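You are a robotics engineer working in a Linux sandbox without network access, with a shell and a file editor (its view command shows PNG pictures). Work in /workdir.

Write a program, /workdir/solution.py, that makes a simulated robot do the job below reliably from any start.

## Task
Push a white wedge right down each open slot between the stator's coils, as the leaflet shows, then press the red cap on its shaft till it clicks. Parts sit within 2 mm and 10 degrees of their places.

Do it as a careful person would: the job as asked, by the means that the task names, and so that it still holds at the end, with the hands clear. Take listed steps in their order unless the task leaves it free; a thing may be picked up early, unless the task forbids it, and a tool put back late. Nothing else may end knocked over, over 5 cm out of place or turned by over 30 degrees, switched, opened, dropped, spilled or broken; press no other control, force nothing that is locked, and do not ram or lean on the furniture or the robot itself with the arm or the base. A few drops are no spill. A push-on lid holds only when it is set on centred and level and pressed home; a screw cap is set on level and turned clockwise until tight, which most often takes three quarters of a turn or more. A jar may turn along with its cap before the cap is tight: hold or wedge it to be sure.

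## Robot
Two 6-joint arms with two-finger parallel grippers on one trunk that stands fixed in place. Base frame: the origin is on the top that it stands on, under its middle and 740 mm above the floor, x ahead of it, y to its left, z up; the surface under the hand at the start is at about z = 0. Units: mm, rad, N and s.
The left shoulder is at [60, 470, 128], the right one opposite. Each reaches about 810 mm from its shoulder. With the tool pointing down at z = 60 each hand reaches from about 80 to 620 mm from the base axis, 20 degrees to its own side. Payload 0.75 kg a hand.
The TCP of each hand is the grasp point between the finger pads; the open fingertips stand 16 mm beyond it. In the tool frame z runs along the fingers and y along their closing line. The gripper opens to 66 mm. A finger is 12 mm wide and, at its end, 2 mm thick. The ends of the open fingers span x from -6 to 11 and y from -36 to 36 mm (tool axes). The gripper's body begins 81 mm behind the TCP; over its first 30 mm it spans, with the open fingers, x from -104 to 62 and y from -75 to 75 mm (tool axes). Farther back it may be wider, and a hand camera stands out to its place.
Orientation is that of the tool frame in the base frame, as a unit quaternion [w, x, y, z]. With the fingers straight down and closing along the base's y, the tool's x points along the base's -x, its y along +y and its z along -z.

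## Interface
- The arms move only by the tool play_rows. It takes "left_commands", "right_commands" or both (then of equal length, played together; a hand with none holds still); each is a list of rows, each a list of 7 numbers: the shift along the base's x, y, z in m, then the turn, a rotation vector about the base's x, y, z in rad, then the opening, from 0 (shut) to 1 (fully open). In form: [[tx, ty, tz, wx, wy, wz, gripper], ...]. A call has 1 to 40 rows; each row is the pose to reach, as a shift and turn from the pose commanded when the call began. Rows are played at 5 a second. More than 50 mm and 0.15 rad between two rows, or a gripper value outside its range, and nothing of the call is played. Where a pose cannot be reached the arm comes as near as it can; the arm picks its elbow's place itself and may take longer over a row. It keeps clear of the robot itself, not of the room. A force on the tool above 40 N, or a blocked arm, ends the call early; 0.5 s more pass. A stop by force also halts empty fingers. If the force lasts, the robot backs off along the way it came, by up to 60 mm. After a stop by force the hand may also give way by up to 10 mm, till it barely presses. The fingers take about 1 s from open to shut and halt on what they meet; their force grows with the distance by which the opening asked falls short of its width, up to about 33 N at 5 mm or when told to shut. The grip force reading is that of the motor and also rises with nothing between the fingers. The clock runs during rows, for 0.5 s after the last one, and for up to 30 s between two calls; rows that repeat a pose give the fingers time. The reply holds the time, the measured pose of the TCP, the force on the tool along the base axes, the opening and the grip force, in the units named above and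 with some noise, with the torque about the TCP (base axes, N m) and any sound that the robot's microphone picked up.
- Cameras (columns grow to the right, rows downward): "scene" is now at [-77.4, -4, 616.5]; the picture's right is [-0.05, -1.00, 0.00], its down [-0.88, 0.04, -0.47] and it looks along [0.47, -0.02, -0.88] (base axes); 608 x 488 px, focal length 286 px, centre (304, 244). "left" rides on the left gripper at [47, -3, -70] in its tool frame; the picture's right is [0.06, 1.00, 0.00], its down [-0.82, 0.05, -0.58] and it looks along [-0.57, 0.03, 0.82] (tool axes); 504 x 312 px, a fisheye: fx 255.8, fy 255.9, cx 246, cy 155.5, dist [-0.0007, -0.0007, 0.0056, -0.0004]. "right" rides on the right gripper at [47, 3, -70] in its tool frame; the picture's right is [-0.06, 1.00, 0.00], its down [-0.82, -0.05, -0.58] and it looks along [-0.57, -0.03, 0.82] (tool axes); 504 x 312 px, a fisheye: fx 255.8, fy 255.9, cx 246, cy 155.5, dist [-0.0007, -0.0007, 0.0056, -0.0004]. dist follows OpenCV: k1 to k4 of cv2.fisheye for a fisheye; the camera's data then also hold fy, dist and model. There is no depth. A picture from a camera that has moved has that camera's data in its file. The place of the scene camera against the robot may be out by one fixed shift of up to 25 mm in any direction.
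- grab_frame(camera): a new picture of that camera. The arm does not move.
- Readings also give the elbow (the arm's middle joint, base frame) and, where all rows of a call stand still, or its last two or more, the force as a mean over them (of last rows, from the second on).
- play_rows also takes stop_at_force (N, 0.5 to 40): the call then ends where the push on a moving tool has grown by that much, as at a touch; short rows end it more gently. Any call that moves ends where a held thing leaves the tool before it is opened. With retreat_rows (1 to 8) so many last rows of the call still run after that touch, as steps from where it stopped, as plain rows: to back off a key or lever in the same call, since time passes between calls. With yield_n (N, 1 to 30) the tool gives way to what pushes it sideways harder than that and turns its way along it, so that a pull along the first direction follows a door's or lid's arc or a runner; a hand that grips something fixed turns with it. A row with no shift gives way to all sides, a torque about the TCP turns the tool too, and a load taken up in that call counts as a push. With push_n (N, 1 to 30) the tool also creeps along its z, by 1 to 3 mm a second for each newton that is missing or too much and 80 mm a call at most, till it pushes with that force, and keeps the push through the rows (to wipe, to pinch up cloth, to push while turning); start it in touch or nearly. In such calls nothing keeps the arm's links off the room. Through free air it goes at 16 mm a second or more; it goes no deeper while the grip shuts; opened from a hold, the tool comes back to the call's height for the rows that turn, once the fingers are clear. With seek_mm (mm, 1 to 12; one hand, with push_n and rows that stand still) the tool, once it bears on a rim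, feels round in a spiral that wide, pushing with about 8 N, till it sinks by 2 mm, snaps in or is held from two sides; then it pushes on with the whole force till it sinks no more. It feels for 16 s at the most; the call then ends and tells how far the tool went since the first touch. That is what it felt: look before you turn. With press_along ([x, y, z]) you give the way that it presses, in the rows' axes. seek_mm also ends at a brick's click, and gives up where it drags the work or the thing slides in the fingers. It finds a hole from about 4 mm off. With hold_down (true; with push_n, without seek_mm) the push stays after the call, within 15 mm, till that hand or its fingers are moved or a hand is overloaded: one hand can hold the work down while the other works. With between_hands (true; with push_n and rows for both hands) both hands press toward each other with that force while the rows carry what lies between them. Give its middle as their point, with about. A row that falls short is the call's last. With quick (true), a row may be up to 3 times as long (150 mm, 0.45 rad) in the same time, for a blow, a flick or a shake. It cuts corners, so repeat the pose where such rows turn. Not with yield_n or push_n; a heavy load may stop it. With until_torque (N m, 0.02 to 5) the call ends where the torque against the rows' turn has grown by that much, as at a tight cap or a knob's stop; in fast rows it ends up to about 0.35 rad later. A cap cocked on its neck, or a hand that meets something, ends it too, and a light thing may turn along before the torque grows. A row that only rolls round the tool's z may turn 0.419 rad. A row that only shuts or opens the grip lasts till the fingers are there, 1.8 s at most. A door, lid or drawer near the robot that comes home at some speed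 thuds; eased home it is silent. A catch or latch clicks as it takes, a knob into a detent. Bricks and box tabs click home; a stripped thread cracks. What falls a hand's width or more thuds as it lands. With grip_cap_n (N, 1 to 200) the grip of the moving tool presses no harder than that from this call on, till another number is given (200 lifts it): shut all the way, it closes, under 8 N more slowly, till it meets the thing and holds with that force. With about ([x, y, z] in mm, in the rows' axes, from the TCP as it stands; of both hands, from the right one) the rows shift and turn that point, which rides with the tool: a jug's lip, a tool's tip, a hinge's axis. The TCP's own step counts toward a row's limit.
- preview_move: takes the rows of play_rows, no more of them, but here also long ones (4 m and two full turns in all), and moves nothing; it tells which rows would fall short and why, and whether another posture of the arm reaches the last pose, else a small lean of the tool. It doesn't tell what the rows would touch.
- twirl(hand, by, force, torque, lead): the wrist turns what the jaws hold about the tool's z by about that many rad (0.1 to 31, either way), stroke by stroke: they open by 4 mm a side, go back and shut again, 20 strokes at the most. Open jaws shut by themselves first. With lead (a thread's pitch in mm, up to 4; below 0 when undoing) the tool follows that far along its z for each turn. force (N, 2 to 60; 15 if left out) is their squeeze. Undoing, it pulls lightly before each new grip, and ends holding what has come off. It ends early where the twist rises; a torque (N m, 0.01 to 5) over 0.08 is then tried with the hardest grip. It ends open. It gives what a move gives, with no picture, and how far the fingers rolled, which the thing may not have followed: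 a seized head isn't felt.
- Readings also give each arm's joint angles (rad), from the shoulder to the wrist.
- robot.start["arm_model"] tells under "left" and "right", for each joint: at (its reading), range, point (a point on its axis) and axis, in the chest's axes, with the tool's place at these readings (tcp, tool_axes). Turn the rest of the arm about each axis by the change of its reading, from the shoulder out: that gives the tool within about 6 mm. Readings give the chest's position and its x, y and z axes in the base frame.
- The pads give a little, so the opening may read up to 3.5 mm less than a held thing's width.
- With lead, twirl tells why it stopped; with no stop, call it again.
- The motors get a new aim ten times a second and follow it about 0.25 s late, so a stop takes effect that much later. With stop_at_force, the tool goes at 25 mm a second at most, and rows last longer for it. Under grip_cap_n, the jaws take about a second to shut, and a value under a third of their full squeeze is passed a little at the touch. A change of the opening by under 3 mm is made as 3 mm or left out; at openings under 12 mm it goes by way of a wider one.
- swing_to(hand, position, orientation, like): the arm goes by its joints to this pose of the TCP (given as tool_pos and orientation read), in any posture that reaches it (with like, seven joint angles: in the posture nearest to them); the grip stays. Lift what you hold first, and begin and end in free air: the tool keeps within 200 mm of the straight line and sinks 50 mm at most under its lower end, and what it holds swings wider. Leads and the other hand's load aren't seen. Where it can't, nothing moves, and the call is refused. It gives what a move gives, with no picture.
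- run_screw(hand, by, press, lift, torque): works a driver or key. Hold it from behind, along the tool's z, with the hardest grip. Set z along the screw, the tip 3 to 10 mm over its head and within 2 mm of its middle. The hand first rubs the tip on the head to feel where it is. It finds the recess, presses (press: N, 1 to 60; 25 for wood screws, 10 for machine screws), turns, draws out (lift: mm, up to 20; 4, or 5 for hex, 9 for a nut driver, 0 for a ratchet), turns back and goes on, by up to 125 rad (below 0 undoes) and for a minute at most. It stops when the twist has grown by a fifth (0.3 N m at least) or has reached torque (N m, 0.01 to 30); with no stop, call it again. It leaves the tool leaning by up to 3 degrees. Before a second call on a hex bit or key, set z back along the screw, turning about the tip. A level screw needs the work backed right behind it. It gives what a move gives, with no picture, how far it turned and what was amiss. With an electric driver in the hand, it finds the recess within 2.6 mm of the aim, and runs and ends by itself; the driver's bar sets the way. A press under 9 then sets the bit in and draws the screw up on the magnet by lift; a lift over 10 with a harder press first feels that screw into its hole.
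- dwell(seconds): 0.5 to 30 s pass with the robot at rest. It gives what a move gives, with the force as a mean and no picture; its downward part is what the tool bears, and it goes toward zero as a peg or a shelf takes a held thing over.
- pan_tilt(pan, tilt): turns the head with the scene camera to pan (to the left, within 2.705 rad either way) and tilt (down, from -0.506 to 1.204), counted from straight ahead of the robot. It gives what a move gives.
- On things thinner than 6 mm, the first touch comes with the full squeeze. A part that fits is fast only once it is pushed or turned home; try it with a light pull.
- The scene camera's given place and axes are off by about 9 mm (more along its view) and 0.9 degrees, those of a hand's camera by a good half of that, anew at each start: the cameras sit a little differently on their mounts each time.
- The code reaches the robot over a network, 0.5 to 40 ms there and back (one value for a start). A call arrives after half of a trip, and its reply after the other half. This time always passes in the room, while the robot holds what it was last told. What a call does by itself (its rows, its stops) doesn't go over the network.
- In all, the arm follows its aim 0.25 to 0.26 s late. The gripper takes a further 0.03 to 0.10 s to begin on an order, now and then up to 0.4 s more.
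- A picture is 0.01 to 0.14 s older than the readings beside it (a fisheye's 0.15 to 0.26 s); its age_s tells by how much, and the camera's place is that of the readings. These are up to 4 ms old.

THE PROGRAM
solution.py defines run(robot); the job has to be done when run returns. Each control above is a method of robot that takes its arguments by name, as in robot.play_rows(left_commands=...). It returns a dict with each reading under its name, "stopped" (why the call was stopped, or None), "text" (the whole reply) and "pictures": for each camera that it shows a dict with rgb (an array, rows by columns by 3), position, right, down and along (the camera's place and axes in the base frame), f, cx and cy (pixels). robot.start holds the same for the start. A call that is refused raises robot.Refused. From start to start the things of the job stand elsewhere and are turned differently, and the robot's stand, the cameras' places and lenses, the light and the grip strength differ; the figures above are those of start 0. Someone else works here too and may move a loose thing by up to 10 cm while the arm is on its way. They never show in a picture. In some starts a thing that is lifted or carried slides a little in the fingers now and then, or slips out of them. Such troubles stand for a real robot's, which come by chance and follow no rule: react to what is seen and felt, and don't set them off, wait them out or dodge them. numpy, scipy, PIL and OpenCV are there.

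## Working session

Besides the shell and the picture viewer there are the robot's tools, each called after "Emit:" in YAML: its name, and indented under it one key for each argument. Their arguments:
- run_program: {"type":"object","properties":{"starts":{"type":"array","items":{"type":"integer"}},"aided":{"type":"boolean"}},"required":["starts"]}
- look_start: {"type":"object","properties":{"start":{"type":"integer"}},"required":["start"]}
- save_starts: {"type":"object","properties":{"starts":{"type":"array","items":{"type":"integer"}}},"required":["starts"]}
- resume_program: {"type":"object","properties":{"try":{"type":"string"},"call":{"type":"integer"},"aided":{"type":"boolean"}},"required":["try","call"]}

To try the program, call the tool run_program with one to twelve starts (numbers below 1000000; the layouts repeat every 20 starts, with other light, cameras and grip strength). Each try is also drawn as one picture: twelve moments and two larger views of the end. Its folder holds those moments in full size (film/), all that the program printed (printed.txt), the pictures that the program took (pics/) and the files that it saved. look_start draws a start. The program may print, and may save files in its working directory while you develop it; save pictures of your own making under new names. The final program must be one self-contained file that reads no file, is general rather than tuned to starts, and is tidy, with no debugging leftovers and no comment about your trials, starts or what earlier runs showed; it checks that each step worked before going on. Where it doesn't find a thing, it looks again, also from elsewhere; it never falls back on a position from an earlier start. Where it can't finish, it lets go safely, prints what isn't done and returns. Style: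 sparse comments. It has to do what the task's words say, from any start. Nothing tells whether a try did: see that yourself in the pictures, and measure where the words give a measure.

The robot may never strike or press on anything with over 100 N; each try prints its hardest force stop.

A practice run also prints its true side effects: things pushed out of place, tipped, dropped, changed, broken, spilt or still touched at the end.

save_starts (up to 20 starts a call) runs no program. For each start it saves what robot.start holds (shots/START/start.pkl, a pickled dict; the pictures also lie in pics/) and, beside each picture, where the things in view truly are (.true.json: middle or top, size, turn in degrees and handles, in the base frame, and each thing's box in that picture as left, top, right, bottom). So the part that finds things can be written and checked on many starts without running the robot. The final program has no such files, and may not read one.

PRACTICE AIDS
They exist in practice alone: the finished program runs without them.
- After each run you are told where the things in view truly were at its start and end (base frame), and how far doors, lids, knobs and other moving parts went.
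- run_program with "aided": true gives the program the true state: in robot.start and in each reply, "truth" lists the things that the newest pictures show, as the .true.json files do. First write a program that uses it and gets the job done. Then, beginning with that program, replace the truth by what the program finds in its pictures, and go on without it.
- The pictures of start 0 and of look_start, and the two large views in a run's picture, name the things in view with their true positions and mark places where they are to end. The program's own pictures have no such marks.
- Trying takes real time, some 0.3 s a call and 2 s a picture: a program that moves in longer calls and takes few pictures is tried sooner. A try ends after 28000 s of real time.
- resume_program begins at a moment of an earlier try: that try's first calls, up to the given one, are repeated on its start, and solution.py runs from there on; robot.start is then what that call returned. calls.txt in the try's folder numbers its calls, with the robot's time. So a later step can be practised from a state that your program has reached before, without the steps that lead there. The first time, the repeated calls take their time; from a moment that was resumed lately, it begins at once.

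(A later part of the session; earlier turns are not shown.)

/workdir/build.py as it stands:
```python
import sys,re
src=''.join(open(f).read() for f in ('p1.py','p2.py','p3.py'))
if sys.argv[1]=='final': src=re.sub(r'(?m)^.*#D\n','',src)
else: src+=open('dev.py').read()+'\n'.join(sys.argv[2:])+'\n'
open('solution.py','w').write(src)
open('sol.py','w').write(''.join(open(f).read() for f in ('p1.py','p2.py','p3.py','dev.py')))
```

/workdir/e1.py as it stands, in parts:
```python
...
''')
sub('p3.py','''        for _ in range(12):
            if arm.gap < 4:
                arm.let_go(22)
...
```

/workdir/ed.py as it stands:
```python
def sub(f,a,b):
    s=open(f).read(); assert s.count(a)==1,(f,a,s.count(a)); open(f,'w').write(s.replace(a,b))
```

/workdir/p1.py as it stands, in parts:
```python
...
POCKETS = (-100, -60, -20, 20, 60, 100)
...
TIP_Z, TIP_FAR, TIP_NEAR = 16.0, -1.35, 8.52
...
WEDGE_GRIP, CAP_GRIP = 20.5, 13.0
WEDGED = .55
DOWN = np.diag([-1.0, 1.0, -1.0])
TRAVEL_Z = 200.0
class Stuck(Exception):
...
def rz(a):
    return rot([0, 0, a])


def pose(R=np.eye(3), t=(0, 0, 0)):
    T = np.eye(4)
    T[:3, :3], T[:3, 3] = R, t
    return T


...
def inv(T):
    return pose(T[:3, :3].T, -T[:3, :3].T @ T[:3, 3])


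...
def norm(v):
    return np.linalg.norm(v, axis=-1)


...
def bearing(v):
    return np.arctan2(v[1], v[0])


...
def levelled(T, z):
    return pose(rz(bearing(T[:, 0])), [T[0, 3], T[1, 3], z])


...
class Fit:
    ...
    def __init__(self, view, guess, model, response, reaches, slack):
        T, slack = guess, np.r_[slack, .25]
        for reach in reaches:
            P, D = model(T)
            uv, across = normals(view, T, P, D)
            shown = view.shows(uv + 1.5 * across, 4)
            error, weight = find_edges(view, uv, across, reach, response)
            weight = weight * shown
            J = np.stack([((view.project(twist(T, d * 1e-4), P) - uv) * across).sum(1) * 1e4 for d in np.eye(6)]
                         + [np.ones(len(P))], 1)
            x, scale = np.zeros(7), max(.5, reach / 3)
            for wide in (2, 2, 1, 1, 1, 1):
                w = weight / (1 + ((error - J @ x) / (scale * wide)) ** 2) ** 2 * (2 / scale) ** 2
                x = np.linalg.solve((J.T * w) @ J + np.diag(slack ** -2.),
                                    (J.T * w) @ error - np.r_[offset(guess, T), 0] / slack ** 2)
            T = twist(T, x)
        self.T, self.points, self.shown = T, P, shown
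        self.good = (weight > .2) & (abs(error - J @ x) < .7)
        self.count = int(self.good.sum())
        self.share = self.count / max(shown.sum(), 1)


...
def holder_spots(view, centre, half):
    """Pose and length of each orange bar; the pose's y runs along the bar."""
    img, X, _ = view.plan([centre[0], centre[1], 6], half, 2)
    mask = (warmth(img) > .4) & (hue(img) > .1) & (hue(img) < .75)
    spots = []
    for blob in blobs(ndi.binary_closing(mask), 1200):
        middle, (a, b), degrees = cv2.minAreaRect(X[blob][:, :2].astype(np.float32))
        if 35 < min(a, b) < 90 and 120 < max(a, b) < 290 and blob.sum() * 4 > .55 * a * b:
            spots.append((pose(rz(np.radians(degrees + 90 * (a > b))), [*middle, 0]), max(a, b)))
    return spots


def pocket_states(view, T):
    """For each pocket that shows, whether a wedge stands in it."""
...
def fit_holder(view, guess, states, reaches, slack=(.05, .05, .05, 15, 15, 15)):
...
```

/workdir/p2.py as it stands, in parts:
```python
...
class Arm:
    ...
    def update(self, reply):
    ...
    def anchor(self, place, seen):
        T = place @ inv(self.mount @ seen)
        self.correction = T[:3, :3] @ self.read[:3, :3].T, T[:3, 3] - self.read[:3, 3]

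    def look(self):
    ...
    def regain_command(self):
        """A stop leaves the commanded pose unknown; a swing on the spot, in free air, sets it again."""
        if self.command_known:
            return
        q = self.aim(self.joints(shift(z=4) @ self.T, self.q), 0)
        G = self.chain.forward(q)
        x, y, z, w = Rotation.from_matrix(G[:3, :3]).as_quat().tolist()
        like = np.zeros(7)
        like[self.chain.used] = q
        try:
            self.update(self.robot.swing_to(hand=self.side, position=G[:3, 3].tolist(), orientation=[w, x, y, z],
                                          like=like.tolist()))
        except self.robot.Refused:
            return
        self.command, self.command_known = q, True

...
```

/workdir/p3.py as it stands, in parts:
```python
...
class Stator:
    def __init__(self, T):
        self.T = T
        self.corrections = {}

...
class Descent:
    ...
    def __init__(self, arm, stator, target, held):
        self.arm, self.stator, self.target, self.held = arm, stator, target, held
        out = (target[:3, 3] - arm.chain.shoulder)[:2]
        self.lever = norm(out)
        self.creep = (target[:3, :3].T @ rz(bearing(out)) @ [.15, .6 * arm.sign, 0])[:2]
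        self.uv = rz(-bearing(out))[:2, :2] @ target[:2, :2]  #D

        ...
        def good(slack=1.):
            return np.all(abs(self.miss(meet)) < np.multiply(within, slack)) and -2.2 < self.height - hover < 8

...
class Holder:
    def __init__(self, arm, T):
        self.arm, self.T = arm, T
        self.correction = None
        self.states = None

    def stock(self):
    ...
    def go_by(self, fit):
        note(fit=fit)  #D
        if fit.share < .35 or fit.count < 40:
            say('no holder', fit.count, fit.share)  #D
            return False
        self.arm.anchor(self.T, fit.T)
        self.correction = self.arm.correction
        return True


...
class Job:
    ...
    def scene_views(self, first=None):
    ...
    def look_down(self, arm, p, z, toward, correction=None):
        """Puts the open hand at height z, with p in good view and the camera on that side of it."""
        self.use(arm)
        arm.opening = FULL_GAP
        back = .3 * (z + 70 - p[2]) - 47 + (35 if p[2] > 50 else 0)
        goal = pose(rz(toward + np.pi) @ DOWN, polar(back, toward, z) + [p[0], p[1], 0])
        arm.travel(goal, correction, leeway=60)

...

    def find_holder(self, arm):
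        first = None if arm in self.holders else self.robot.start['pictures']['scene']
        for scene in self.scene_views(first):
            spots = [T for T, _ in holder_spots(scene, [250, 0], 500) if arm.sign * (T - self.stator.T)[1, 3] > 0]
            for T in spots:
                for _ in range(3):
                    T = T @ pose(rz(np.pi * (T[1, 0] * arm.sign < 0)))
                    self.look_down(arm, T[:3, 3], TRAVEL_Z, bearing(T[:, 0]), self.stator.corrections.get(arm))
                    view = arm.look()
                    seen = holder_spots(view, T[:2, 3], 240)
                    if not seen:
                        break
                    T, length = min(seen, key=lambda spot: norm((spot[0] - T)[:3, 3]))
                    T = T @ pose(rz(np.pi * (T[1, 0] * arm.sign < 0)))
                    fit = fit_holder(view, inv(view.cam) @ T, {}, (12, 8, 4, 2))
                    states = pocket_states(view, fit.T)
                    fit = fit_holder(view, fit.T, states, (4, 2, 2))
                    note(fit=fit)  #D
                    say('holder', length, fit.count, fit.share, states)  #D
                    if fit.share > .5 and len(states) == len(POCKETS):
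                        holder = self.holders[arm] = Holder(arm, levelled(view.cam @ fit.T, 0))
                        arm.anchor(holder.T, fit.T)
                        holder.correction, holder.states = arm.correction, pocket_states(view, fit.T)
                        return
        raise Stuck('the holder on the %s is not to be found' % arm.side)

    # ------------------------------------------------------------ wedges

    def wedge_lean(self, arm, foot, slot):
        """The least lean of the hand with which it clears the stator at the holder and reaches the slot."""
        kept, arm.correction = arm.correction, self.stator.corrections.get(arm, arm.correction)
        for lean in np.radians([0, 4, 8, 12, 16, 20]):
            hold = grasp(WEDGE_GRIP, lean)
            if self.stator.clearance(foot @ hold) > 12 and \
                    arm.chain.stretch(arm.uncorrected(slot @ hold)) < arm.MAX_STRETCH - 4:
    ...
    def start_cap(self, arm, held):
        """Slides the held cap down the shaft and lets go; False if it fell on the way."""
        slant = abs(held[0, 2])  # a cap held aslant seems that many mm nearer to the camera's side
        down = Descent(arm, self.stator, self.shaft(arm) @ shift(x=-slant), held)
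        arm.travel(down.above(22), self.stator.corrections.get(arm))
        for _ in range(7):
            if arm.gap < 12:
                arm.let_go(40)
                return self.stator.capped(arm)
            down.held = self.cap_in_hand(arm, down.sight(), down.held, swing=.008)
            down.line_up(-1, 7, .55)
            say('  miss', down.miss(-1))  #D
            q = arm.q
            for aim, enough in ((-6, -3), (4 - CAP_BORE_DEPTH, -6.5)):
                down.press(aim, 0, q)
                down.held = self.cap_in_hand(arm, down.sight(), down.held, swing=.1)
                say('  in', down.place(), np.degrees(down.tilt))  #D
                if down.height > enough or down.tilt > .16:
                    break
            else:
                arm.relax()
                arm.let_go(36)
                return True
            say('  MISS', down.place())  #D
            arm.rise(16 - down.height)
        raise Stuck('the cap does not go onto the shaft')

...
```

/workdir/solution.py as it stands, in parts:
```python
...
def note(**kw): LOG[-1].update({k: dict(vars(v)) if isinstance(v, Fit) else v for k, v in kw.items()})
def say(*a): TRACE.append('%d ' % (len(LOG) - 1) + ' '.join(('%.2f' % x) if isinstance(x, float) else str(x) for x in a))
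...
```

View /workdir/pics/v.png

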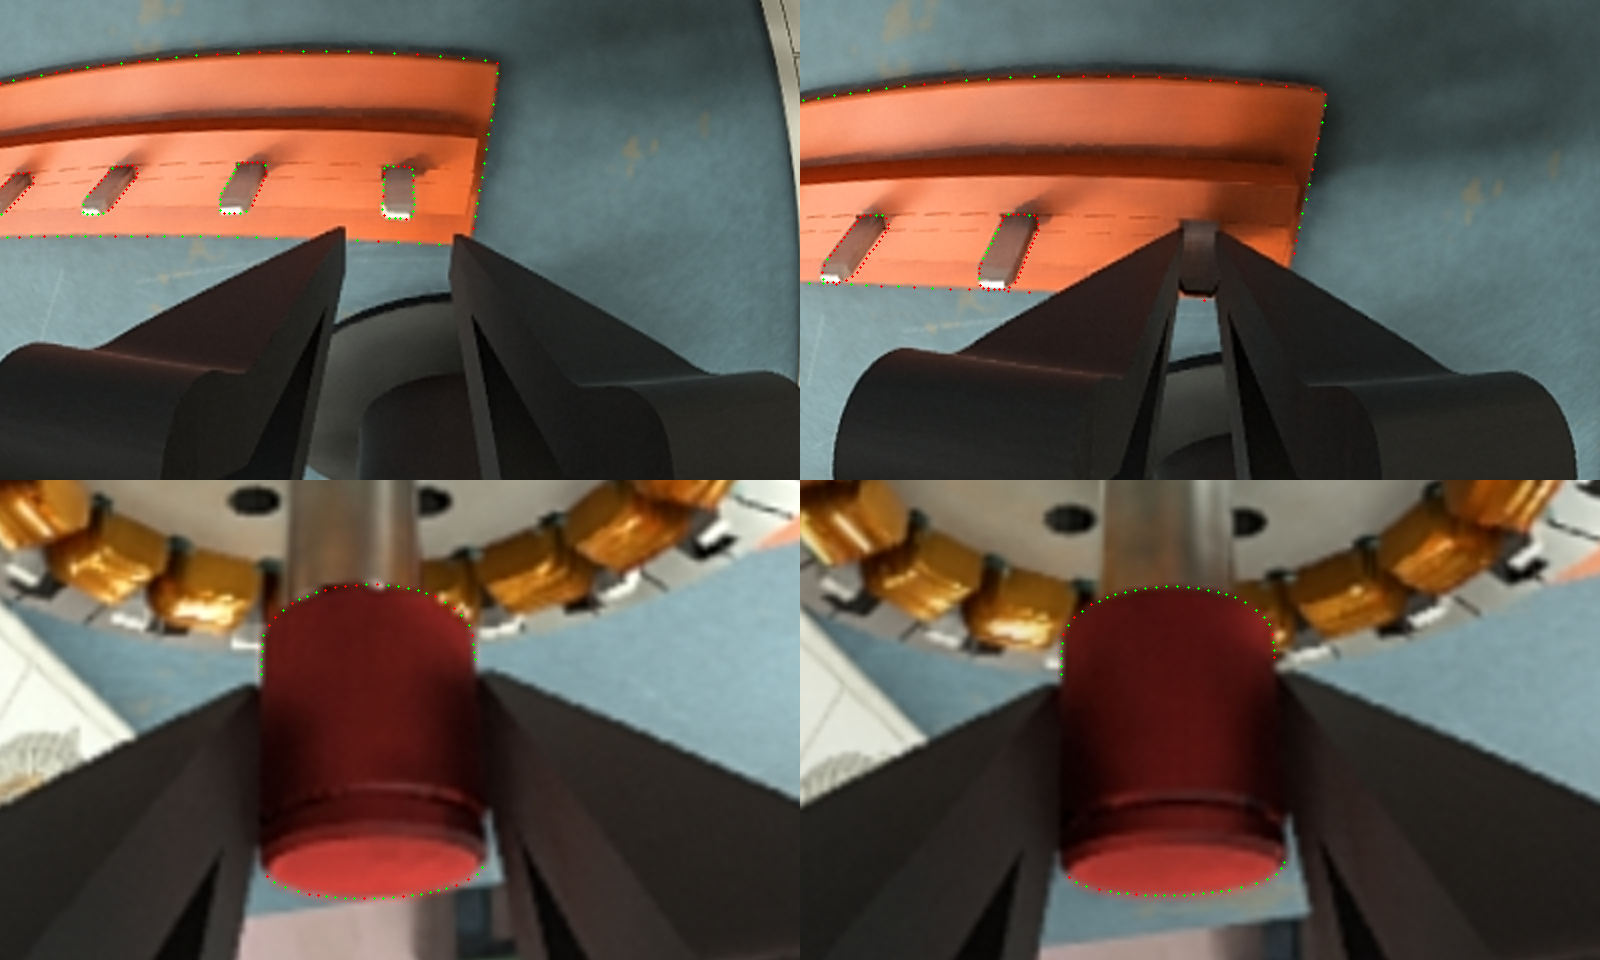

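```bash
cd /workdir && cat > e4.py <<'E'
from ed import sub
sub('p3.py','if fit.share < .35 or fit.count < 40:','if fit.share < .3 or fit.count < 40:')
sub('p3.py','''        for _ in range(7):
            if arm.gap < 12:''','''        for _ in range(12):
            if arm.gap < 12:''')
sub('p1.py','''        self.T, self.points, self.shown = T, P, shown
        self.good = (weight > .2) & (abs(error - J @ x) < .7)
        self.count = int(self.good.sum())
''','''        self.points, self.shown, self.good = P, shown, (weight > .2) & (abs(error - J @ x) < .7)  #D
        self.T = T
        self.count = int(np.sum((weight > .2) & (abs(error - J @ x) < .7)))
''')
sub('p1.py','''    """Pose and length of each orange bar; the pose's y runs along the bar."""''','''    """The pose of each orange bar, with y along the bar."""''')
sub('p1.py','''spots.append((pose(rz(np.radians(degrees + 90 * (a > b))), [*middle, 0]), max(a, b)))''','''spots.append(pose(rz(np.radians(degrees + 90 * (a > b))), [*middle, 0]))''')
s=open('p3.py').read()
a=s.index('    def find_holder(self, arm):'); b=s.index('    # ------------------------------------------------------------ wedges')
s=s[:a]+'''    def locate_holder(self, arm, T):
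        """The holder that the hand's camera finds near T, with its stock, or None."""
        def facing_arm(T):
            return T @ pose(rz(np.pi * (T[1, 0] * arm.sign < 0)))

        T = facing_arm(T)
        for _ in range(3):
            self.look_down(arm, T[:3, 3], TRAVEL_Z, bearing(T[:, 0]), self.stator.corrections.get(arm))
            view = arm.look()
            seen = holder_spots(view, T[:2, 3], 240)
            if not seen:
                break
            T = facing_arm(min(seen, key=lambda spot: norm((spot - T)[:3, 3])))
            fit = fit_holder(view, inv(view.cam) @ T, {}, (12, 8, 4, 2))
            fit = fit_holder(view, fit.T, pocket_states(view, fit.T), (4, 2, 2))
            states = pocket_states(view, fit.T)
            note(fit=fit)  #D
            say('holder', fit.count, fit.share, states)  #D
            if fit.share > .5 and len(states) == len(POCKETS):
                T = levelled(view.cam @ fit.T, 0)
                arm.anchor(T, fit.T)
                return Holder(arm, T, states)
        return None

    def find_holder(self, arm):
        first = None if arm in self.holders else self.robot.start['pictures']['scene']
        for scene in self.scene_views(first):
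            for T in holder_spots(scene, [250, 0], 500):
                holder = self.locate_holder(arm, T) if arm.sign * (T - self.stator.T)[1, 3] > 0 else None
                if holder:
                    self.holders[arm] = holder
                    return
        raise Stuck('the holder on the %s is not to be found' % arm.side)

'''+s[b:]
open('p3.py','w').write(s)
sub('p3.py','''    def __init__(self, arm, T):
        self.arm, self.T = arm, T
        self.correction = None
        self.states = None
''','''    def __init__(self, arm, T, states):
        self.arm, self.T, self.states = arm, T, states
        self.correction = arm.correction
''')
sub('p2.py','''            self.update(self.robot.swing_to(hand=self.side, position=G[:3, 3].tolist(), orientation=[w, x, y, z],
                                          like=like.tolist()))''','''            self.update(self.robot.swing_to(hand=self.side, position=G[:3, 3].tolist(), orientation=[w, x, y, z],
                                            like=like.tolist()))''')
E
python3 e4.py && python3 build.py final && python3 -c "import solution" && awk 'length>120{print FILENAME": "FNR": "$0}' solution.py; (python3 -m pyflakes solution.py || true) 2>&1 | head; grep -n 'say(\|note(\|LIMIT\|#D\|open(\|pickle' solution.py; python3 - <<'E'
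import re,collections
s=open('/workdir/solution.py').read()
c=collections.Counter(re.findall(r'[A-Za-z_]\w*',s))
defs=re.findall(r'def (\w+)',s)+re.findall(r'\b([A-Z][A-Z_]+)\b',s)+re.findall(r'self\.(\w+)',s)
print([d for d in set(defs) if c[d]<2])
E
grep -h ' holder ' runs/02[5678]_*/trace.txt | grep -v 'no holder' | awk '{print $5}' | sort -n | head -5; wc solution.py
```

```text
solution.py: 574:             near = np.array([out * np.sign(self.chain.axis[0, 2]), .3, 1.3, 0, 1.5, roll * np.sign(self.chain.axis[5, 2])])
solution.py: 711:                 + [(x * (1 + k), y * (1 + 1.6 * k), TIP_Z - 35 * k) for x in (-9, 12) for y in (-16, 16) for k in (0, 1, 2)])
python3.13: No module named pyflakes
['run', 'MORPH_ELLIPSE', 'MORPH_CLOSE', 'INTER_CUBIC', 'BORDER_CONSTANT', 'BORDER_REPLICATE', 'INTER_LINEAR']
0.68
0.68
0.69
0.69
0.69
 1314  6733 55234 solution.py
```

```bash
cd /workdir && cat > e5.py <<'E'
from ed import sub
sub('p2.py','''            near = np.array([out * np.sign(self.chain.axis[0, 2]), .3, 1.3, 0, 1.5, roll * np.sign(self.chain.axis[5, 2])])
''','''            up = np.sign(self.chain.axis[:, 2])
            near = np.array([out * up[0], .3, 1.3, 0, 1.5, roll * up[5]])
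''')
sub('p3.py','''                + [(x * (1 + k), y * (1 + 1.6 * k), TIP_Z - 35 * k) for x in (-9, 12) for y in (-16, 16) for k in (0, 1, 2)])''','''                + [(x * (1 + k), y * (1 + 1.6 * k), TIP_Z - 35 * k)
                   for x in (-9, 12) for y in (-16, 16) for k in (0, 1, 2)])''')
sub('p1.py','WEDGED = .55\n','WEDGED = .55  # brightness of a slot against the core above which it holds a wedge\n')
E
python3 e5.py && python3 build.py final && python3 -c "import solution" && python3 - <<'E'
import ast,builtins,symtable
src=open('/workdir/solution.py').read()
import solution
top=symtable.symtable(src,'s','exec')
def walk(t):
    for s in t.get_symbols():
        n=s.get_name()
        if s.is_global() and s.is_referenced() and not hasattr(solution,n) and not hasattr(builtins,n): print('undefined',t.get_name(),n)
    for c in t.get_children(): walk(c)
walk(top)
for f in ast.walk(ast.parse(src)):
    if isinstance(f,ast.FunctionDef):
        st={n.id for n in ast.walk(f) if isinstance(n,ast.Name) and isinstance(n.ctx,ast.Store)}|{a.arg for a in f.args.args}
        ld={n.id for n in ast.walk(f) if isinstance(n,ast.Name) and isinstance(n.ctx,ast.Load)}
        if st-ld-{'_'}: print('unused',f.name,st-ld-{'_'})
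E
grep -n '#' solution.py | grep -v -- '-----'; cp solution.py final_029.py
```

```text
undefined top r
undefined top z
undefined top x
undefined top y
undefined top k
unused wedge_in_hand {'self'}
unused sight_cap {'self'}
unused cap_in_hand {'self'}
7:# Stator frame: origin in the middle of the core's top face, slot k at the angle k * PITCH.
17:# Tool frame: the fingertips end at TIP_Z and span x from TIP_FAR to TIP_NEAR, the camera's side.
22:WEDGED = .55  # brightness of a slot against the core above which it holds a wedge
1230:        slant = abs(held[0, 2])  # a cap held aslant seems that many mm nearer to the camera's side
```

Emit:
run_program:
  starts: [1000,1021,1042,1063,1084,1105,1126,1147,1168,1189]

```text
start 1000: the program ran to its end; ended at 467 s after 380 calls; force stops 0; side effects: none; picture: runs/029_start1000/film.png
truly, at the start (base frame, mm): hard slot wedge middle [166.0, 273.0, 22.0], turned -113.0 degrees; hard slot wedge middle [203.0, 257.0, 22.0], turned -113.0 degrees; hard slot wedge middle [240.0, 242.0, 22.0], turned -113.0 degrees; hard slot wedge middle [276.0, 226.0, 22.0], turned -113.0 degrees; hard slot wedge middle [313.0, 210.0, 22.0], turned -113.0 degrees; hard slot wedge middle [350.0, 195.0, 22.0], turned -113.0 degrees; hard slot wedge middle [113.0, -254.0, 22.0], turned -81.0 degrees; hard slot wedge middle [152.0, -248.0, 22.0], turned -81.0 degrees; hard slot wedge middle [192.0, -242.0, 22.0], turned -81.0 degrees; hard slot wedge middle [231.0, -236.0, 22.0], turned -81.0 degrees; hard slot wedge middle [271.0, -230.0, 22.0], turned -81.0 degrees; shaft cap middle [161.0, -77.0, 12.0], turned -105.0 degrees; half-wedged stator middle [260.0, 0.0, 74.0], turned -90.0 degrees; wedge holder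 middle [258.0, 234.0, 8.0], turned -113.0 degrees; wedge holder middle [212.0, -239.0, 8.0], turned -81.0 degrees; wedging leaflet middle [567.0, 37.0, 133.0], turned -100.0 degrees
truly, at the end (base frame, mm): hard slot wedge middle [260.0, 48.0, 101.0], turned -90.0 degrees; hard slot wedge middle [227.0, 34.0, 101.0], turned -45.0 degrees; hard slot wedge middle [212.0, 1.0, 101.0], turned 0.0 degrees; hard slot wedge middle [216.0, 19.0, 101.0], turned -23.0 degrees; hard slot wedge middle [242.0, 44.0, 101.0], turned -68.0 degrees; hard slot wedge middle [278.0, 44.0, 101.0], turned -113.0 degrees; hard slot wedge middle [216.0, -18.0, 101.0], turned -158.0 degrees; hard slot wedge middle [226.0, -33.0, 101.0], turned -135.0 degrees; hard slot wedge middle [260.0, -48.0, 101.0], turned -90.0 degrees; hard slot wedge middle [278.0, -44.0, 101.0], turned -68.0 degrees; hard slot wedge middle [242.0, -43.0, 101.0], turned -113.0 degrees; shaft cap middle [260.0, 0.0, 130.0], turned -83.0 degrees; wedge holder middle [257.0, 235.0, 8.0], turned -113.0 degrees; wedge holder middle [212.0, -240.0, 8.0], turned -81.0 degrees; half-wedged stator middle [260.0, 0.0, 74.0], turned -90.0 degrees; wedging leaflet middle [567.0, 37.0, 133.0], turned -100.0 degrees
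Every slot holds a wedge and the cap has clicked.

start 1021: the program ran to its end; ended at 499 s after 408 calls; force stops 0; side effects: none; picture: runs/029_start1021/film.png
truly, at the start (base frame, mm): hard slot wedge middle [178.0, 214.0, 22.0], turned -114.0 degrees; hard slot wedge middle [214.0, 198.0, 22.0], turned -114.0 degrees; hard slot wedge middle [251.0, 182.0, 22.0], turned -114.0 degrees; hard slot wedge middle [288.0, 166.0, 22.0], turned -114.0 degrees; hard slot wedge middle [324.0, 150.0, 22.0], turned -114.0 degrees; hard slot wedge middle [361.0, 134.0, 22.0], turned -114.0 degrees; hard slot wedge middle [82.0, -231.0, 22.0], turned -85.0 degrees; hard slot wedge middle [122.0, -227.0, 22.0], turned -85.0 degrees; hard slot wedge middle [161.0, -223.0, 22.0], turned -85.0 degrees; hard slot wedge middle [201.0, -219.0, 22.0], turned -85.0 degrees; hard slot wedge middle [241.0, -215.0, 22.0], turned -85.0 degrees; shaft cap middle [109.0, 7.0, 12.0], turned -78.0 degrees; half-wedged stator middle [260.0, 0.0, 74.0], turned -90.0 degrees; wedge holder middle [269.0, 174.0, 8.0], turned -114.0 degrees; wedge holder middle [181.0, -221.0, 8.0], turned -85.0 degrees; wedging leaflet middle [567.0, 52.0, 133.0], turned -98.0 degrees
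truly, at the end (base frame, mm): hard slot wedge middle [261.0, 48.0, 101.0], turned -91.0 degrees; hard slot wedge middle [227.0, 35.0, 101.0], turned -45.0 degrees; hard slot wedge middle [213.0, 1.0, 101.0], turned -1.0 degrees; hard slot wedge middle [217.0, 19.0, 101.0], turned -24.0 degrees; hard slot wedge middle [243.0, 45.0, 101.0], turned -67.0 degrees; hard slot wedge middle [279.0, 44.0, 101.0], turned -114.0 degrees; hard slot wedge middle [216.0, -17.0, 101.0], turned -159.0 degrees; hard slot wedge middle [226.0, -33.0, 101.0], turned -136.0 degrees; shaft cap middle [260.0, 1.0, 130.0], turned -68.0 degrees; wedge holder middle [271.0, 173.0, 8.0], turned -114.0 degrees; wedge holder middle [177.0, -225.0, 8.0], turned -84.0 degrees; half-wedged stator middle [260.0, 1.0, 74.0], turned -91.0 degrees; wedging leaflet middle [567.0, 52.0, 133.0], turned -98.0 degrees
Every slot holds a wedge and the cap has clicked.

start 1042: the program ran to its end; ended at 529 s after 417 calls; force stops 1, the hardest at 40 N; side effects: none; picture: runs/029_start1042/film.png
truly, at the start (base frame, mm): hard slot wedge middle [100.0, 214.0, 22.0], turned -101.0 degrees; hard slot wedge middle [140.0, 207.0, 22.0], turned -101.0 degrees; hard slot wedge middle [179.0, 199.0, 22.0], turned -101.0 degrees; hard slot wedge middle [218.0, 191.0, 22.0], turned -101.0 degrees; hard slot wedge middle [257.0, 183.0, 22.0], turned -101.0 degrees; hard slot wedge middle [297.0, 176.0, 22.0], turned -101.0 degrees; hard slot wedge middle [191.0, -202.0, 22.0], turned -73.0 degrees; hard slot wedge middle [229.0, -190.0, 22.0], turned -73.0 degrees; hard slot wedge middle [267.0, -178.0, 22.0], turned -73.0 degrees; hard slot wedge middle [305.0, -166.0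, 22.0], turned -73.0 degrees; hard slot wedge middle [343.0, -155.0, 22.0], turned -73.0 degrees; shaft cap middle [231.0, -74.0, 12.0], turned 23.0 degrees; half-wedged stator middle [310.0, 50.0, 74.0], turned -90.0 degrees; wedge holder middle [198.0, 195.0, 8.0], turned -101.0 degrees; wedge holder middle [286.0, -172.0, 8.0], turned -73.0 degrees; wedging leaflet middle [573.0, -2.0, 133.0], turned -78.0 degrees
truly, at the end (base frame, mm): hard slot wedge middle [310.0, 98.0, 101.0], turned -90.0 degrees; hard slot wedge middle [276.0, 84.0, 101.0], turned -45.0 degrees; hard slot wedge middle [266.0, 69.0, 101.0], turned -23.0 degrees; hard slot wedge middle [291.0, 95.0, 101.0], turned -67.0 degrees; hard slot wedge middle [328.0, 94.0, 101.0], turned -112.0 degrees; hard slot wedge middle [310.0, 3.0, 101.0], turned -90.0 degrees; hard slot wedge middle [328.0, 7.0, 101.0], turned -67.0 degrees; hard slot wedge middle [291.0, 7.0, 101.0], turned -113.0 degrees; shaft cap middle [310.0, 51.0, 130.0], turned 22.0 degrees; wedge holder middle [201.0, 194.0, 8.0], turned -101.0 degrees; wedge holder middle [287.0, -172.0, 8.0], turned -73.0 degrees; half-wedged stator middle [310.0, 51.0, 74.0], turned -90.0 degrees
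Every slot holds a wedge and the cap has clicked.

start 1063: the program ran to its end; ended at 660 s after 528 calls; force stops 0; side effects: none; picture: runs/029_start1063/film.png
truly, at the start (base frame, mm): hard slot wedge middle [230.0, 228.0, 22.0], turned -105.0 degrees; hard slot wedge middle [269.0, 218.0, 22.0], turned -105.0 degrees; hard slot wedge middle [307.0, 207.0, 22.0], turned -105.0 degrees; hard slot wedge middle [346.0, 197.0, 22.0], turned -105.0 degrees; hard slot wedge middle [385.0, 187.0, 22.0], turned -105.0 degrees; hard slot wedge middle [423.0, 176.0, 22.0], turned -105.0 degrees; hard slot wedge middle [249.0, -226.0, 22.0], turned -88.0 degrees; hard slot wedge middle [289.0, -225.0, 22.0], turned -88.0 degrees; hard slot wedge middle [328.0, -224.0, 22.0], turned -88.0 degrees; hard slot wedge middle [368.0, -223.0, 22.0], turned -88.0 degrees; hard slot wedge middle [408.0, -222.0, 22.0], turned -88.0 degrees; shaft cap middle [148.0, -57.0, 12.0], turned -96.0 degrees; half-wedged stator middle [360.0, 0.0, 74.0], turned -90.0 degrees; wedge holder middle [327.0, 202.0, 8.0], turned -105.0 degrees; wedge holder middle [348.0, -223.0, 8.0], turned -88.0 degrees; wedging leaflet middle [617.0, 9.0, 133.0], turned -90.0 degrees
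truly, at the end (base frame, mm): hard slot wedge middle [360.0, 48.0, 101.0], turned -90.0 degrees; hard slot wedge middle [326.0, 35.0, 101.0], turned -45.0 degrees; hard slot wedge middle [312.0, 1.0, 101.0], turned 0.0 degrees; hard slot wedge middle [316.0, 19.0, 101.0], turned -23.0 degrees; hard slot wedge middle [341.0, 45.0, 101.0], turned -67.0 degrees; hard slot wedge middle [378.0, 45.0, 101.0], turned -112.0 degrees; hard slot wedge middle [316.0, -17.0, 101.0], turned -157.0 degrees; hard slot wedge middle [359.0, -47.0, 101.0], turned -90.0 degrees; hard slot wedge middle [378.0, -43.0, 101.0], turned -68.0 degrees; hard slot wedge middle [341.0, -43.0, 101.0], turned -112.0 degrees; shaft cap middle [359.0, 1.0, 130.0], turned -117.0 degrees; wedge holder middle [348.0, -223.0, 8.0], turned -88.0 degrees; wedge holder middle [326.0, 203.0, 8.0], turned -105.0 degrees; half-wedged stator middle [359.0, 1.0, 74.0], turned -90.0 degrees
Every slot holds a wedge and the cap has clicked.

start 1084: the program ran to its end; ended at 579 s after 475 calls; force stops 0; side effects: none; picture: runs/029_start1084/film.png
truly, at the start (base frame, mm): hard slot wedge middle [185.0, 161.0, 22.0], turned -61.0 degrees; hard slot wedge middle [220.0, 181.0, 22.0], turned -61.0 degrees; hard slot wedge middle [255.0, 200.0, 22.0], turned -61.0 degrees; hard slot wedge middle [290.0, 220.0, 22.0], turned -61.0 degrees; hard slot wedge middle [325.0, 240.0, 22.0], turned -61.0 degrees; hard slot wedge middle [359.0, 259.0, 22.0], turned -61.0 degrees; hard slot wedge middle [253.0, -229.0, 22.0], turned -86.0 degrees; hard slot wedge middle [293.0, -226.0, 22.0], turned -86.0 degrees; hard slot wedge middle [332.0, -224.0, 22.0], turned -86.0 degrees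; hard slot wedge middle [372.0, -221.0, 22.0], turned -86.0 degrees; hard slot wedge middle [412.0, -218.0, 22.0], turned -86.0 degrees; shaft cap middle [161.0, 19.0, 12.0], turned -90.0 degrees; half-wedged stator middle [360.0, 0.0, 74.0], turned -90.0 degrees; wedge holder middle [352.0, -222.0, 8.0], turned -86.0 degrees; wedge holder middle [272.0, 210.0, 8.0], turned -61.0 degrees; wedging leaflet middle [662.0, -9.0, 133.0], turned -78.0 degrees
truly, at the end (base frame, mm): hard slot wedge middle [360.0, 47.0, 101.0], turned -90.0 degrees; hard slot wedge middle [326.0, 33.0, 101.0], turned -45.0 degrees; hard slot wedge middle [312.0, 0.0, 101.0], turned 0.0 degrees; hard slot wedge middle [316.0, 18.0, 101.0], turned -22.0 degrees; hard slot wedge middle [342.0, 44.0, 101.0], turned -68.0 degrees; hard slot wedge middle [378.0, 44.0, 101.0], turned -113.0 degrees; hard slot wedge middle [316.0, -18.0, 101.0], turned -157.0 degrees; hard slot wedge middle [326.0, -34.0, 101.0], turned -135.0 degrees; hard slot wedge middle [342.0, -44.0, 101.0], turned -113.0 degrees; shaft cap middle [360.0, 0.0, 130.0], turned -66.0 degrees; wedge holder middle [353.0, -222.0, 8.0], turned -86.0 degrees; wedge holder middle [272.0, 210.0, 8.0], turned -60.0 degrees; half-wedged stator middle [360.0, 0.0, 74.0], turned -90.0 degrees
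Every slot holds a wedge and the cap has clicked.

start 1105: the program ran to its end; ended at 561 s after 447 calls; force stops 1, the hardest at 40 N; side effects: none; picture: runs/029_start1105/film.png
truly, at the start (base frame, mm): hard slot wedge middle [121.0, 229.0, 22.0], turned -119.0 degrees; hard slot wedge middle [156.0, 210.0, 22.0], turned -119.0 degrees; hard slot wedge middle [191.0, 190.0, 22.0], turned -119.0 degrees; hard slot wedge middle [226.0, 171.0, 22.0], turned -119.0 degrees; hard slot wedge middle [261.0, 152.0, 22.0], turned -119.0 degrees; hard slot wedge middle [296.0, 132.0, 22.0], turned -119.0 degrees; hard slot wedge middle [127.0, -225.0, 22.0], turned -95.0 degrees; hard slot wedge middle [166.0, -229.0, 22.0], turned -95.0 degrees; hard slot wedge middle [206.0, -232.0, 22.0], turned -95.0 degrees; hard slot wedge middle [246.0, -235.0, 22.0], turned -95.0 degrees; hard slot wedge middle [286.0, -238.0, 22.0], turned -95.0 degrees; shaft cap middle [140.0, -141.0, 12.0], turned 4.0 degrees; half-wedged stator middle [260.0, 0.0, 74.0], turned -90.0 degrees; wedge holder middle [208.0, 181.0, 8.0], turned -119.0 degrees; wedge holder middle [226.0, -233.0, 8.0], turned -95.0 degrees; wedging leaflet middle [526.0, 40.0, 133.0], turned -81.0 degrees
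truly, at the end (base frame, mm): hard slot wedge middle [259.0, 47.0, 101.0], turned -89.0 degrees; hard slot wedge middle [226.0, 32.0, 101.0], turned -44.0 degrees; hard slot wedge middle [213.0, -1.0, 101.0], turned 1.0 degrees; hard slot wedge middle [216.0, 17.0, 101.0], turned -21.0 degrees; hard slot wedge middle [241.0, 43.0, 101.0], turned -67.0 degrees; hard slot wedge middle [277.0, 44.0, 101.0], turned -112.0 degrees; hard slot wedge middle [261.0, -49.0, 101.0], turned -89.0 degrees; hard slot wedge middle [279.0, -44.0, 101.0], turned -67.0 degrees; hard slot wedge middle [243.0, -45.0, 101.0], turned -112.0 degrees; shaft cap middle [260.0, -1.0, 130.0], turned -20.0 degrees; wedge holder middle [226.0, -234.0, 8.0], turned -94.0 degrees; wedge holder middle [208.0, 181.0, 8.0], turned -119.0 degrees; half-wedged stator middle [260.0, -1.0, 74.0], turned -89.0 degrees; wedging leaflet middle [526.0, 40.0, 133.0], turned -81.0 degrees
Every slot holds a wedge and the cap has clicked.

start 1126: the program ran to its end; ended at 708 s after 569 calls; force stops 0; side effects: none; picture: runs/029_start1126/film.png
truly, at the start (base frame, mm): hard slot wedge middle [237.0, 180.0, 22.0], turned -70.0 degrees; hard slot wedge middle [275.0, 193.0, 22.0], turned -70.0 degrees; hard slot wedge middle [313.0, 207.0, 22.0], turned -70.0 degrees; hard slot wedge middle [350.0, 221.0, 22.0], turned -70.0 degrees; hard slot wedge middle [388.0, 235.0, 22.0], turned -70.0 degrees; hard slot wedge middle [425.0, 249.0, 22.0], turned -70.0 degrees; hard slot wedge middle [295.0, -147.0, 22.0], turned -115.0 degrees; hard slot wedge middle [331.0, -164.0, 22.0], turned -115.0 degrees; hard slot wedge middle [367.0, -181.0, 22.0], turned -115.0 degrees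; hard slot wedge middle [404.0, -198.0, 22.0], turned -115.0 degrees; shaft cap middle [174.0, 20.0, 12.0], turned -103.0 degrees; half-wedged stator middle [360.0, 0.0, 74.0], turned -90.0 degrees; wedge holder middle [331.0, 214.0, 8.0], turned -70.0 degrees; wedge holder middle [386.0, -189.0, 8.0], turned -115.0 degrees; wedging leaflet middle [650.0, 102.0, 133.0], turned -95.0 degrees
truly, at the end (base frame, mm): hard slot wedge middle [359.0, 48.0, 101.0], turned -90.0 degrees; hard slot wedge middle [326.0, 34.0, 101.0], turned -44.0 degrees; hard slot wedge middle [312.0, 0.0, 101.0], turned 0.0 degrees; hard slot wedge middle [316.0, 19.0, 101.0], turned -25.0 degrees; hard slot wedge middle [341.0, 44.0, 101.0], turned -68.0 degrees; hard slot wedge middle [378.0, 44.0, 101.0], turned -112.0 degrees; hard slot wedge middle [316.0, -18.0, 101.0], turned -157.0 degrees; hard slot wedge middle [326.0, -33.0, 101.0], turned -135.0 degrees; hard slot wedge middle [342.0, -44.0, 101.0], turned -112.0 degrees; shaft cap middle [360.0, 1.0, 130.0], turned -87.0 degrees; wedge holder middle [331.0, 214.0, 8.0], turned -70.0 degrees; wedge holder middle [386.0, -189.0, 8.0], turned -115.0 degrees; half-wedged stator middle [360.0, 1.0, 74.0], turned -90.0 degrees; wedging leaflet middle [650.0, 102.0, 133.0], turned -95.0 degrees
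Every slot holds a wedge and the cap has clicked.

start 1147: the program ran to its end; ended at 740 s after 553 calls; force stops 0; side effects: none; picture: runs/029_start1147/film.png
truly, at the start (base frame, mm): hard slot wedge middle [275.0, 130.0, 22.0], turned -88.0 degrees; hard slot wedge middle [315.0, 132.0, 22.0], turned -88.0 degrees; hard slot wedge middle [354.0, 133.0, 22.0], turned -88.0 degrees; hard slot wedge middle [394.0, 134.0, 22.0], turned -88.0 degrees; hard slot wedge middle [434.0, 136.0, 22.0], turned -88.0 degrees; hard slot wedge middle [474.0, 137.0, 22.0], turned -88.0 degrees; hard slot wedge middle [175.0, -245.0, 22.0], turned -71.0 degrees; hard slot wedge middle [213.0, -232.0, 22.0], turned -71.0 degrees; shaft cap middle [168.0, 11.0, 12.0], turned -58.0 degrees; half-wedged stator middle [360.0, 0.0, 74.0], turned -90.0 degrees; wedge holder middle [270.0, -213.0, 8.0], turned -71.0 degrees; wedging leaflet middle [665.0, -107.0, 133.0], turned -99.0 degrees; wedge holder middle [374.0, 134.0, 8.0], turned -88.0 degrees
truly, at the end (base frame, mm): hard slot wedge middle [360.0, 47.0, 101.0], turned -90.0 degrees; hard slot wedge middle [326.0, 34.0, 101.0], turned -45.0 degrees; hard slot wedge middle [312.0, 0.0, 101.0], turned 0.0 degrees; hard slot wedge middle [316.0, 18.0, 101.0], turned -23.0 degrees; hard slot wedge middle [341.0, 44.0, 101.0], turned -68.0 degrees; hard slot wedge middle [378.0, 44.0, 101.0], turned -113.0 degrees; hard slot wedge middle [316.0, -18.0, 101.0], turned -158.0 degrees; hard slot wedge middle [326.0, -34.0, 101.0], turned -135.0 degrees; hard slot wedge middle [341.0, -44.0, 101.0], turned -112.0 degrees; shaft cap middle [359.0, 0.0, 130.0], turned -38.0 degrees; wedge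 holder middle [270.0, -213.0, 8.0], turned -71.0 degrees; wedge holder middle [375.0, 135.0, 8.0], turned -89.0 degrees; half-wedged stator middle [359.0, 0.0, 74.0], turned -90.0 degrees
Every slot holds a wedge and the cap has clicked.

start 1168: the program ran to its end; ended at 578 s after 448 calls; force stops 0; side effects: none; picture: runs/029_start1168/film.png
truly, at the start (base frame, mm): hard slot wedge middle [80.0, 241.0, 22.0], turned -88.0 degrees; hard slot wedge middle [120.0, 243.0, 22.0], turned -88.0 degrees; hard slot wedge middle [160.0, 245.0, 22.0], turned -88.0 degrees; hard slot wedge middle [200.0, 246.0, 22.0], turned -88.0 degrees; hard slot wedge middle [240.0, 248.0, 22.0], turned -88.0 degrees; hard slot wedge middle [280.0, 250.0, 22.0], turned -88.0 degrees; hard slot wedge middle [232.0, -193.0, 22.0], turned -87.0 degrees; hard slot wedge middle [272.0, -190.0, 22.0], turned -87.0 degrees; hard slot wedge middle [312.0, -188.0, 22.0], turned -87.0 degrees; hard slot wedge middle [352.0, -186.0, 22.0], turned -87.0 degrees; hard slot wedge middle [392.0, -183.0, 22.0], turned -87.0 degrees; shaft cap middle [100.0, 5.0, 12.0], turned -50.0 degrees; half-wedged stator middle [310.0, 50.0, 74.0], turned -90.0 degrees; wedge holder middle [332.0, -187.0, 8.0], turned -87.0 degrees; wedge holder middle [180.0, 245.0, 8.0], turned -88.0 degrees; wedging leaflet middle [592.0, 98.0, 133.0], turned -106.0 degrees
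truly, at the end (base frame, mm): hard slot wedge middle [310.0, 98.0, 101.0], turned -90.0 degrees; hard slot wedge middle [276.0, 84.0, 101.0], turned -45.0 degrees; hard slot wedge middle [262.0, 50.0, 101.0], turned 0.0 degrees; hard slot wedge middle [266.0, 68.0, 101.0], turned -23.0 degrees; hard slot wedge middle [292.0, 94.0, 101.0], turned -67.0 degrees; hard slot wedge middle [328.0, 94.0, 101.0], turned -112.0 degrees; hard slot wedge middle [266.0, 32.0, 101.0], turned -157.0 degrees; hard slot wedge middle [276.0, 17.0, 101.0], turned -135.0 degrees; hard slot wedge middle [310.0, 3.0, 101.0], turned -90.0 degrees; hard slot wedge middle [328.0, 6.0, 101.0], turned -68.0 degrees; hard slot wedge middle [292.0, 6.0, 101.0], turned -113.0 degrees; shaft cap middle [310.0, 50.0, 130.0], turned -117.0 degrees; wedge holder middle [332.0, -188.0, 8.0], turned -86.0 degrees; wedge holder middle [181.0, 246.0, 8.0], turned -88.0 degrees; half-wedged stator middle [310.0, 50.0, 74.0], turned -90.0 degrees; wedging leaflet middle [592.0, 98.0, 133.0], turned -106.0 degrees
Every slot holds a wedge and the cap has clicked.

start 1189: the program ran to its end; ended at 470 s after 398 calls; force stops 0; side effects: none; picture: runs/029_start1189/film.png
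truly, at the start (base frame, mm): hard slot wedge middle [258.0, -233.0, 22.0], turned 101.0 degrees; hard slot wedge middle [219.0, -241.0, 22.0], turned 101.0 degrees; hard slot wedge middle [179.0, -249.0, 22.0], turned 101.0 degrees; hard slot wedge middle [140.0, -257.0, 22.0], turned 101.0 degrees; hard slot wedge middle [101.0, -265.0, 22.0], turned 101.0 degrees; hard slot wedge middle [62.0, -273.0, 22.0], turned 101.0 degrees; hard slot wedge middle [278.0, 171.0, 22.0], turned 93.0 degrees; hard slot wedge middle [238.0, 169.0, 22.0], turned 93.0 degrees; hard slot wedge middle [198.0, 167.0, 22.0], turned 93.0 degrees; hard slot wedge middle [158.0, 165.0, 22.0], turned 93.0 degrees; hard slot wedge middle [118.0, 164.0, 22.0], turned 93.0 degrees; shaft cap middle [161.0, 43.0, 12.0], turned 87.0 degrees; half-wedged stator middle [140.0, -50.0, 74.0], turned 90.0 degrees; wedge holder middle [160.0, -253.0, 8.0], turned 101.0 degrees; wedge holder middle [178.0, 166.0, 8.0], turned 93.0 degrees
truly, at the end (base frame, mm): hard slot wedge middle [187.0, -50.0, 101.0], turned -180.0 degrees; hard slot wedge middle [184.0, -68.0, 101.0], turned 158.0 degrees; hard slot wedge middle [184.0, -32.0, 101.0], turned 23.0 degrees; hard slot wedge middle [173.0, -16.0, 101.0], turned 45.0 degrees; hard slot wedge middle [140.0, -2.0, 101.0], turned 90.0 degrees; hard slot wedge middle [122.0, -6.0, 101.0], turned 112.0 degrees; hard slot wedge middle [158.0, -6.0, 101.0], turned 68.0 degrees; shaft cap middle [140.0, -50.0, 130.0], turned 108.0 degrees; wedge holder middle [161.0, -256.0, 8.0], turned 101.0 degrees; wedge holder middle [177.0, 167.0, 8.0], turned 93.0 degrees; half-wedged stator middle [140.0, -50.0, 74.0], turned 90.0 degrees
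Every slot holds a wedge and the cap has clicked.
```

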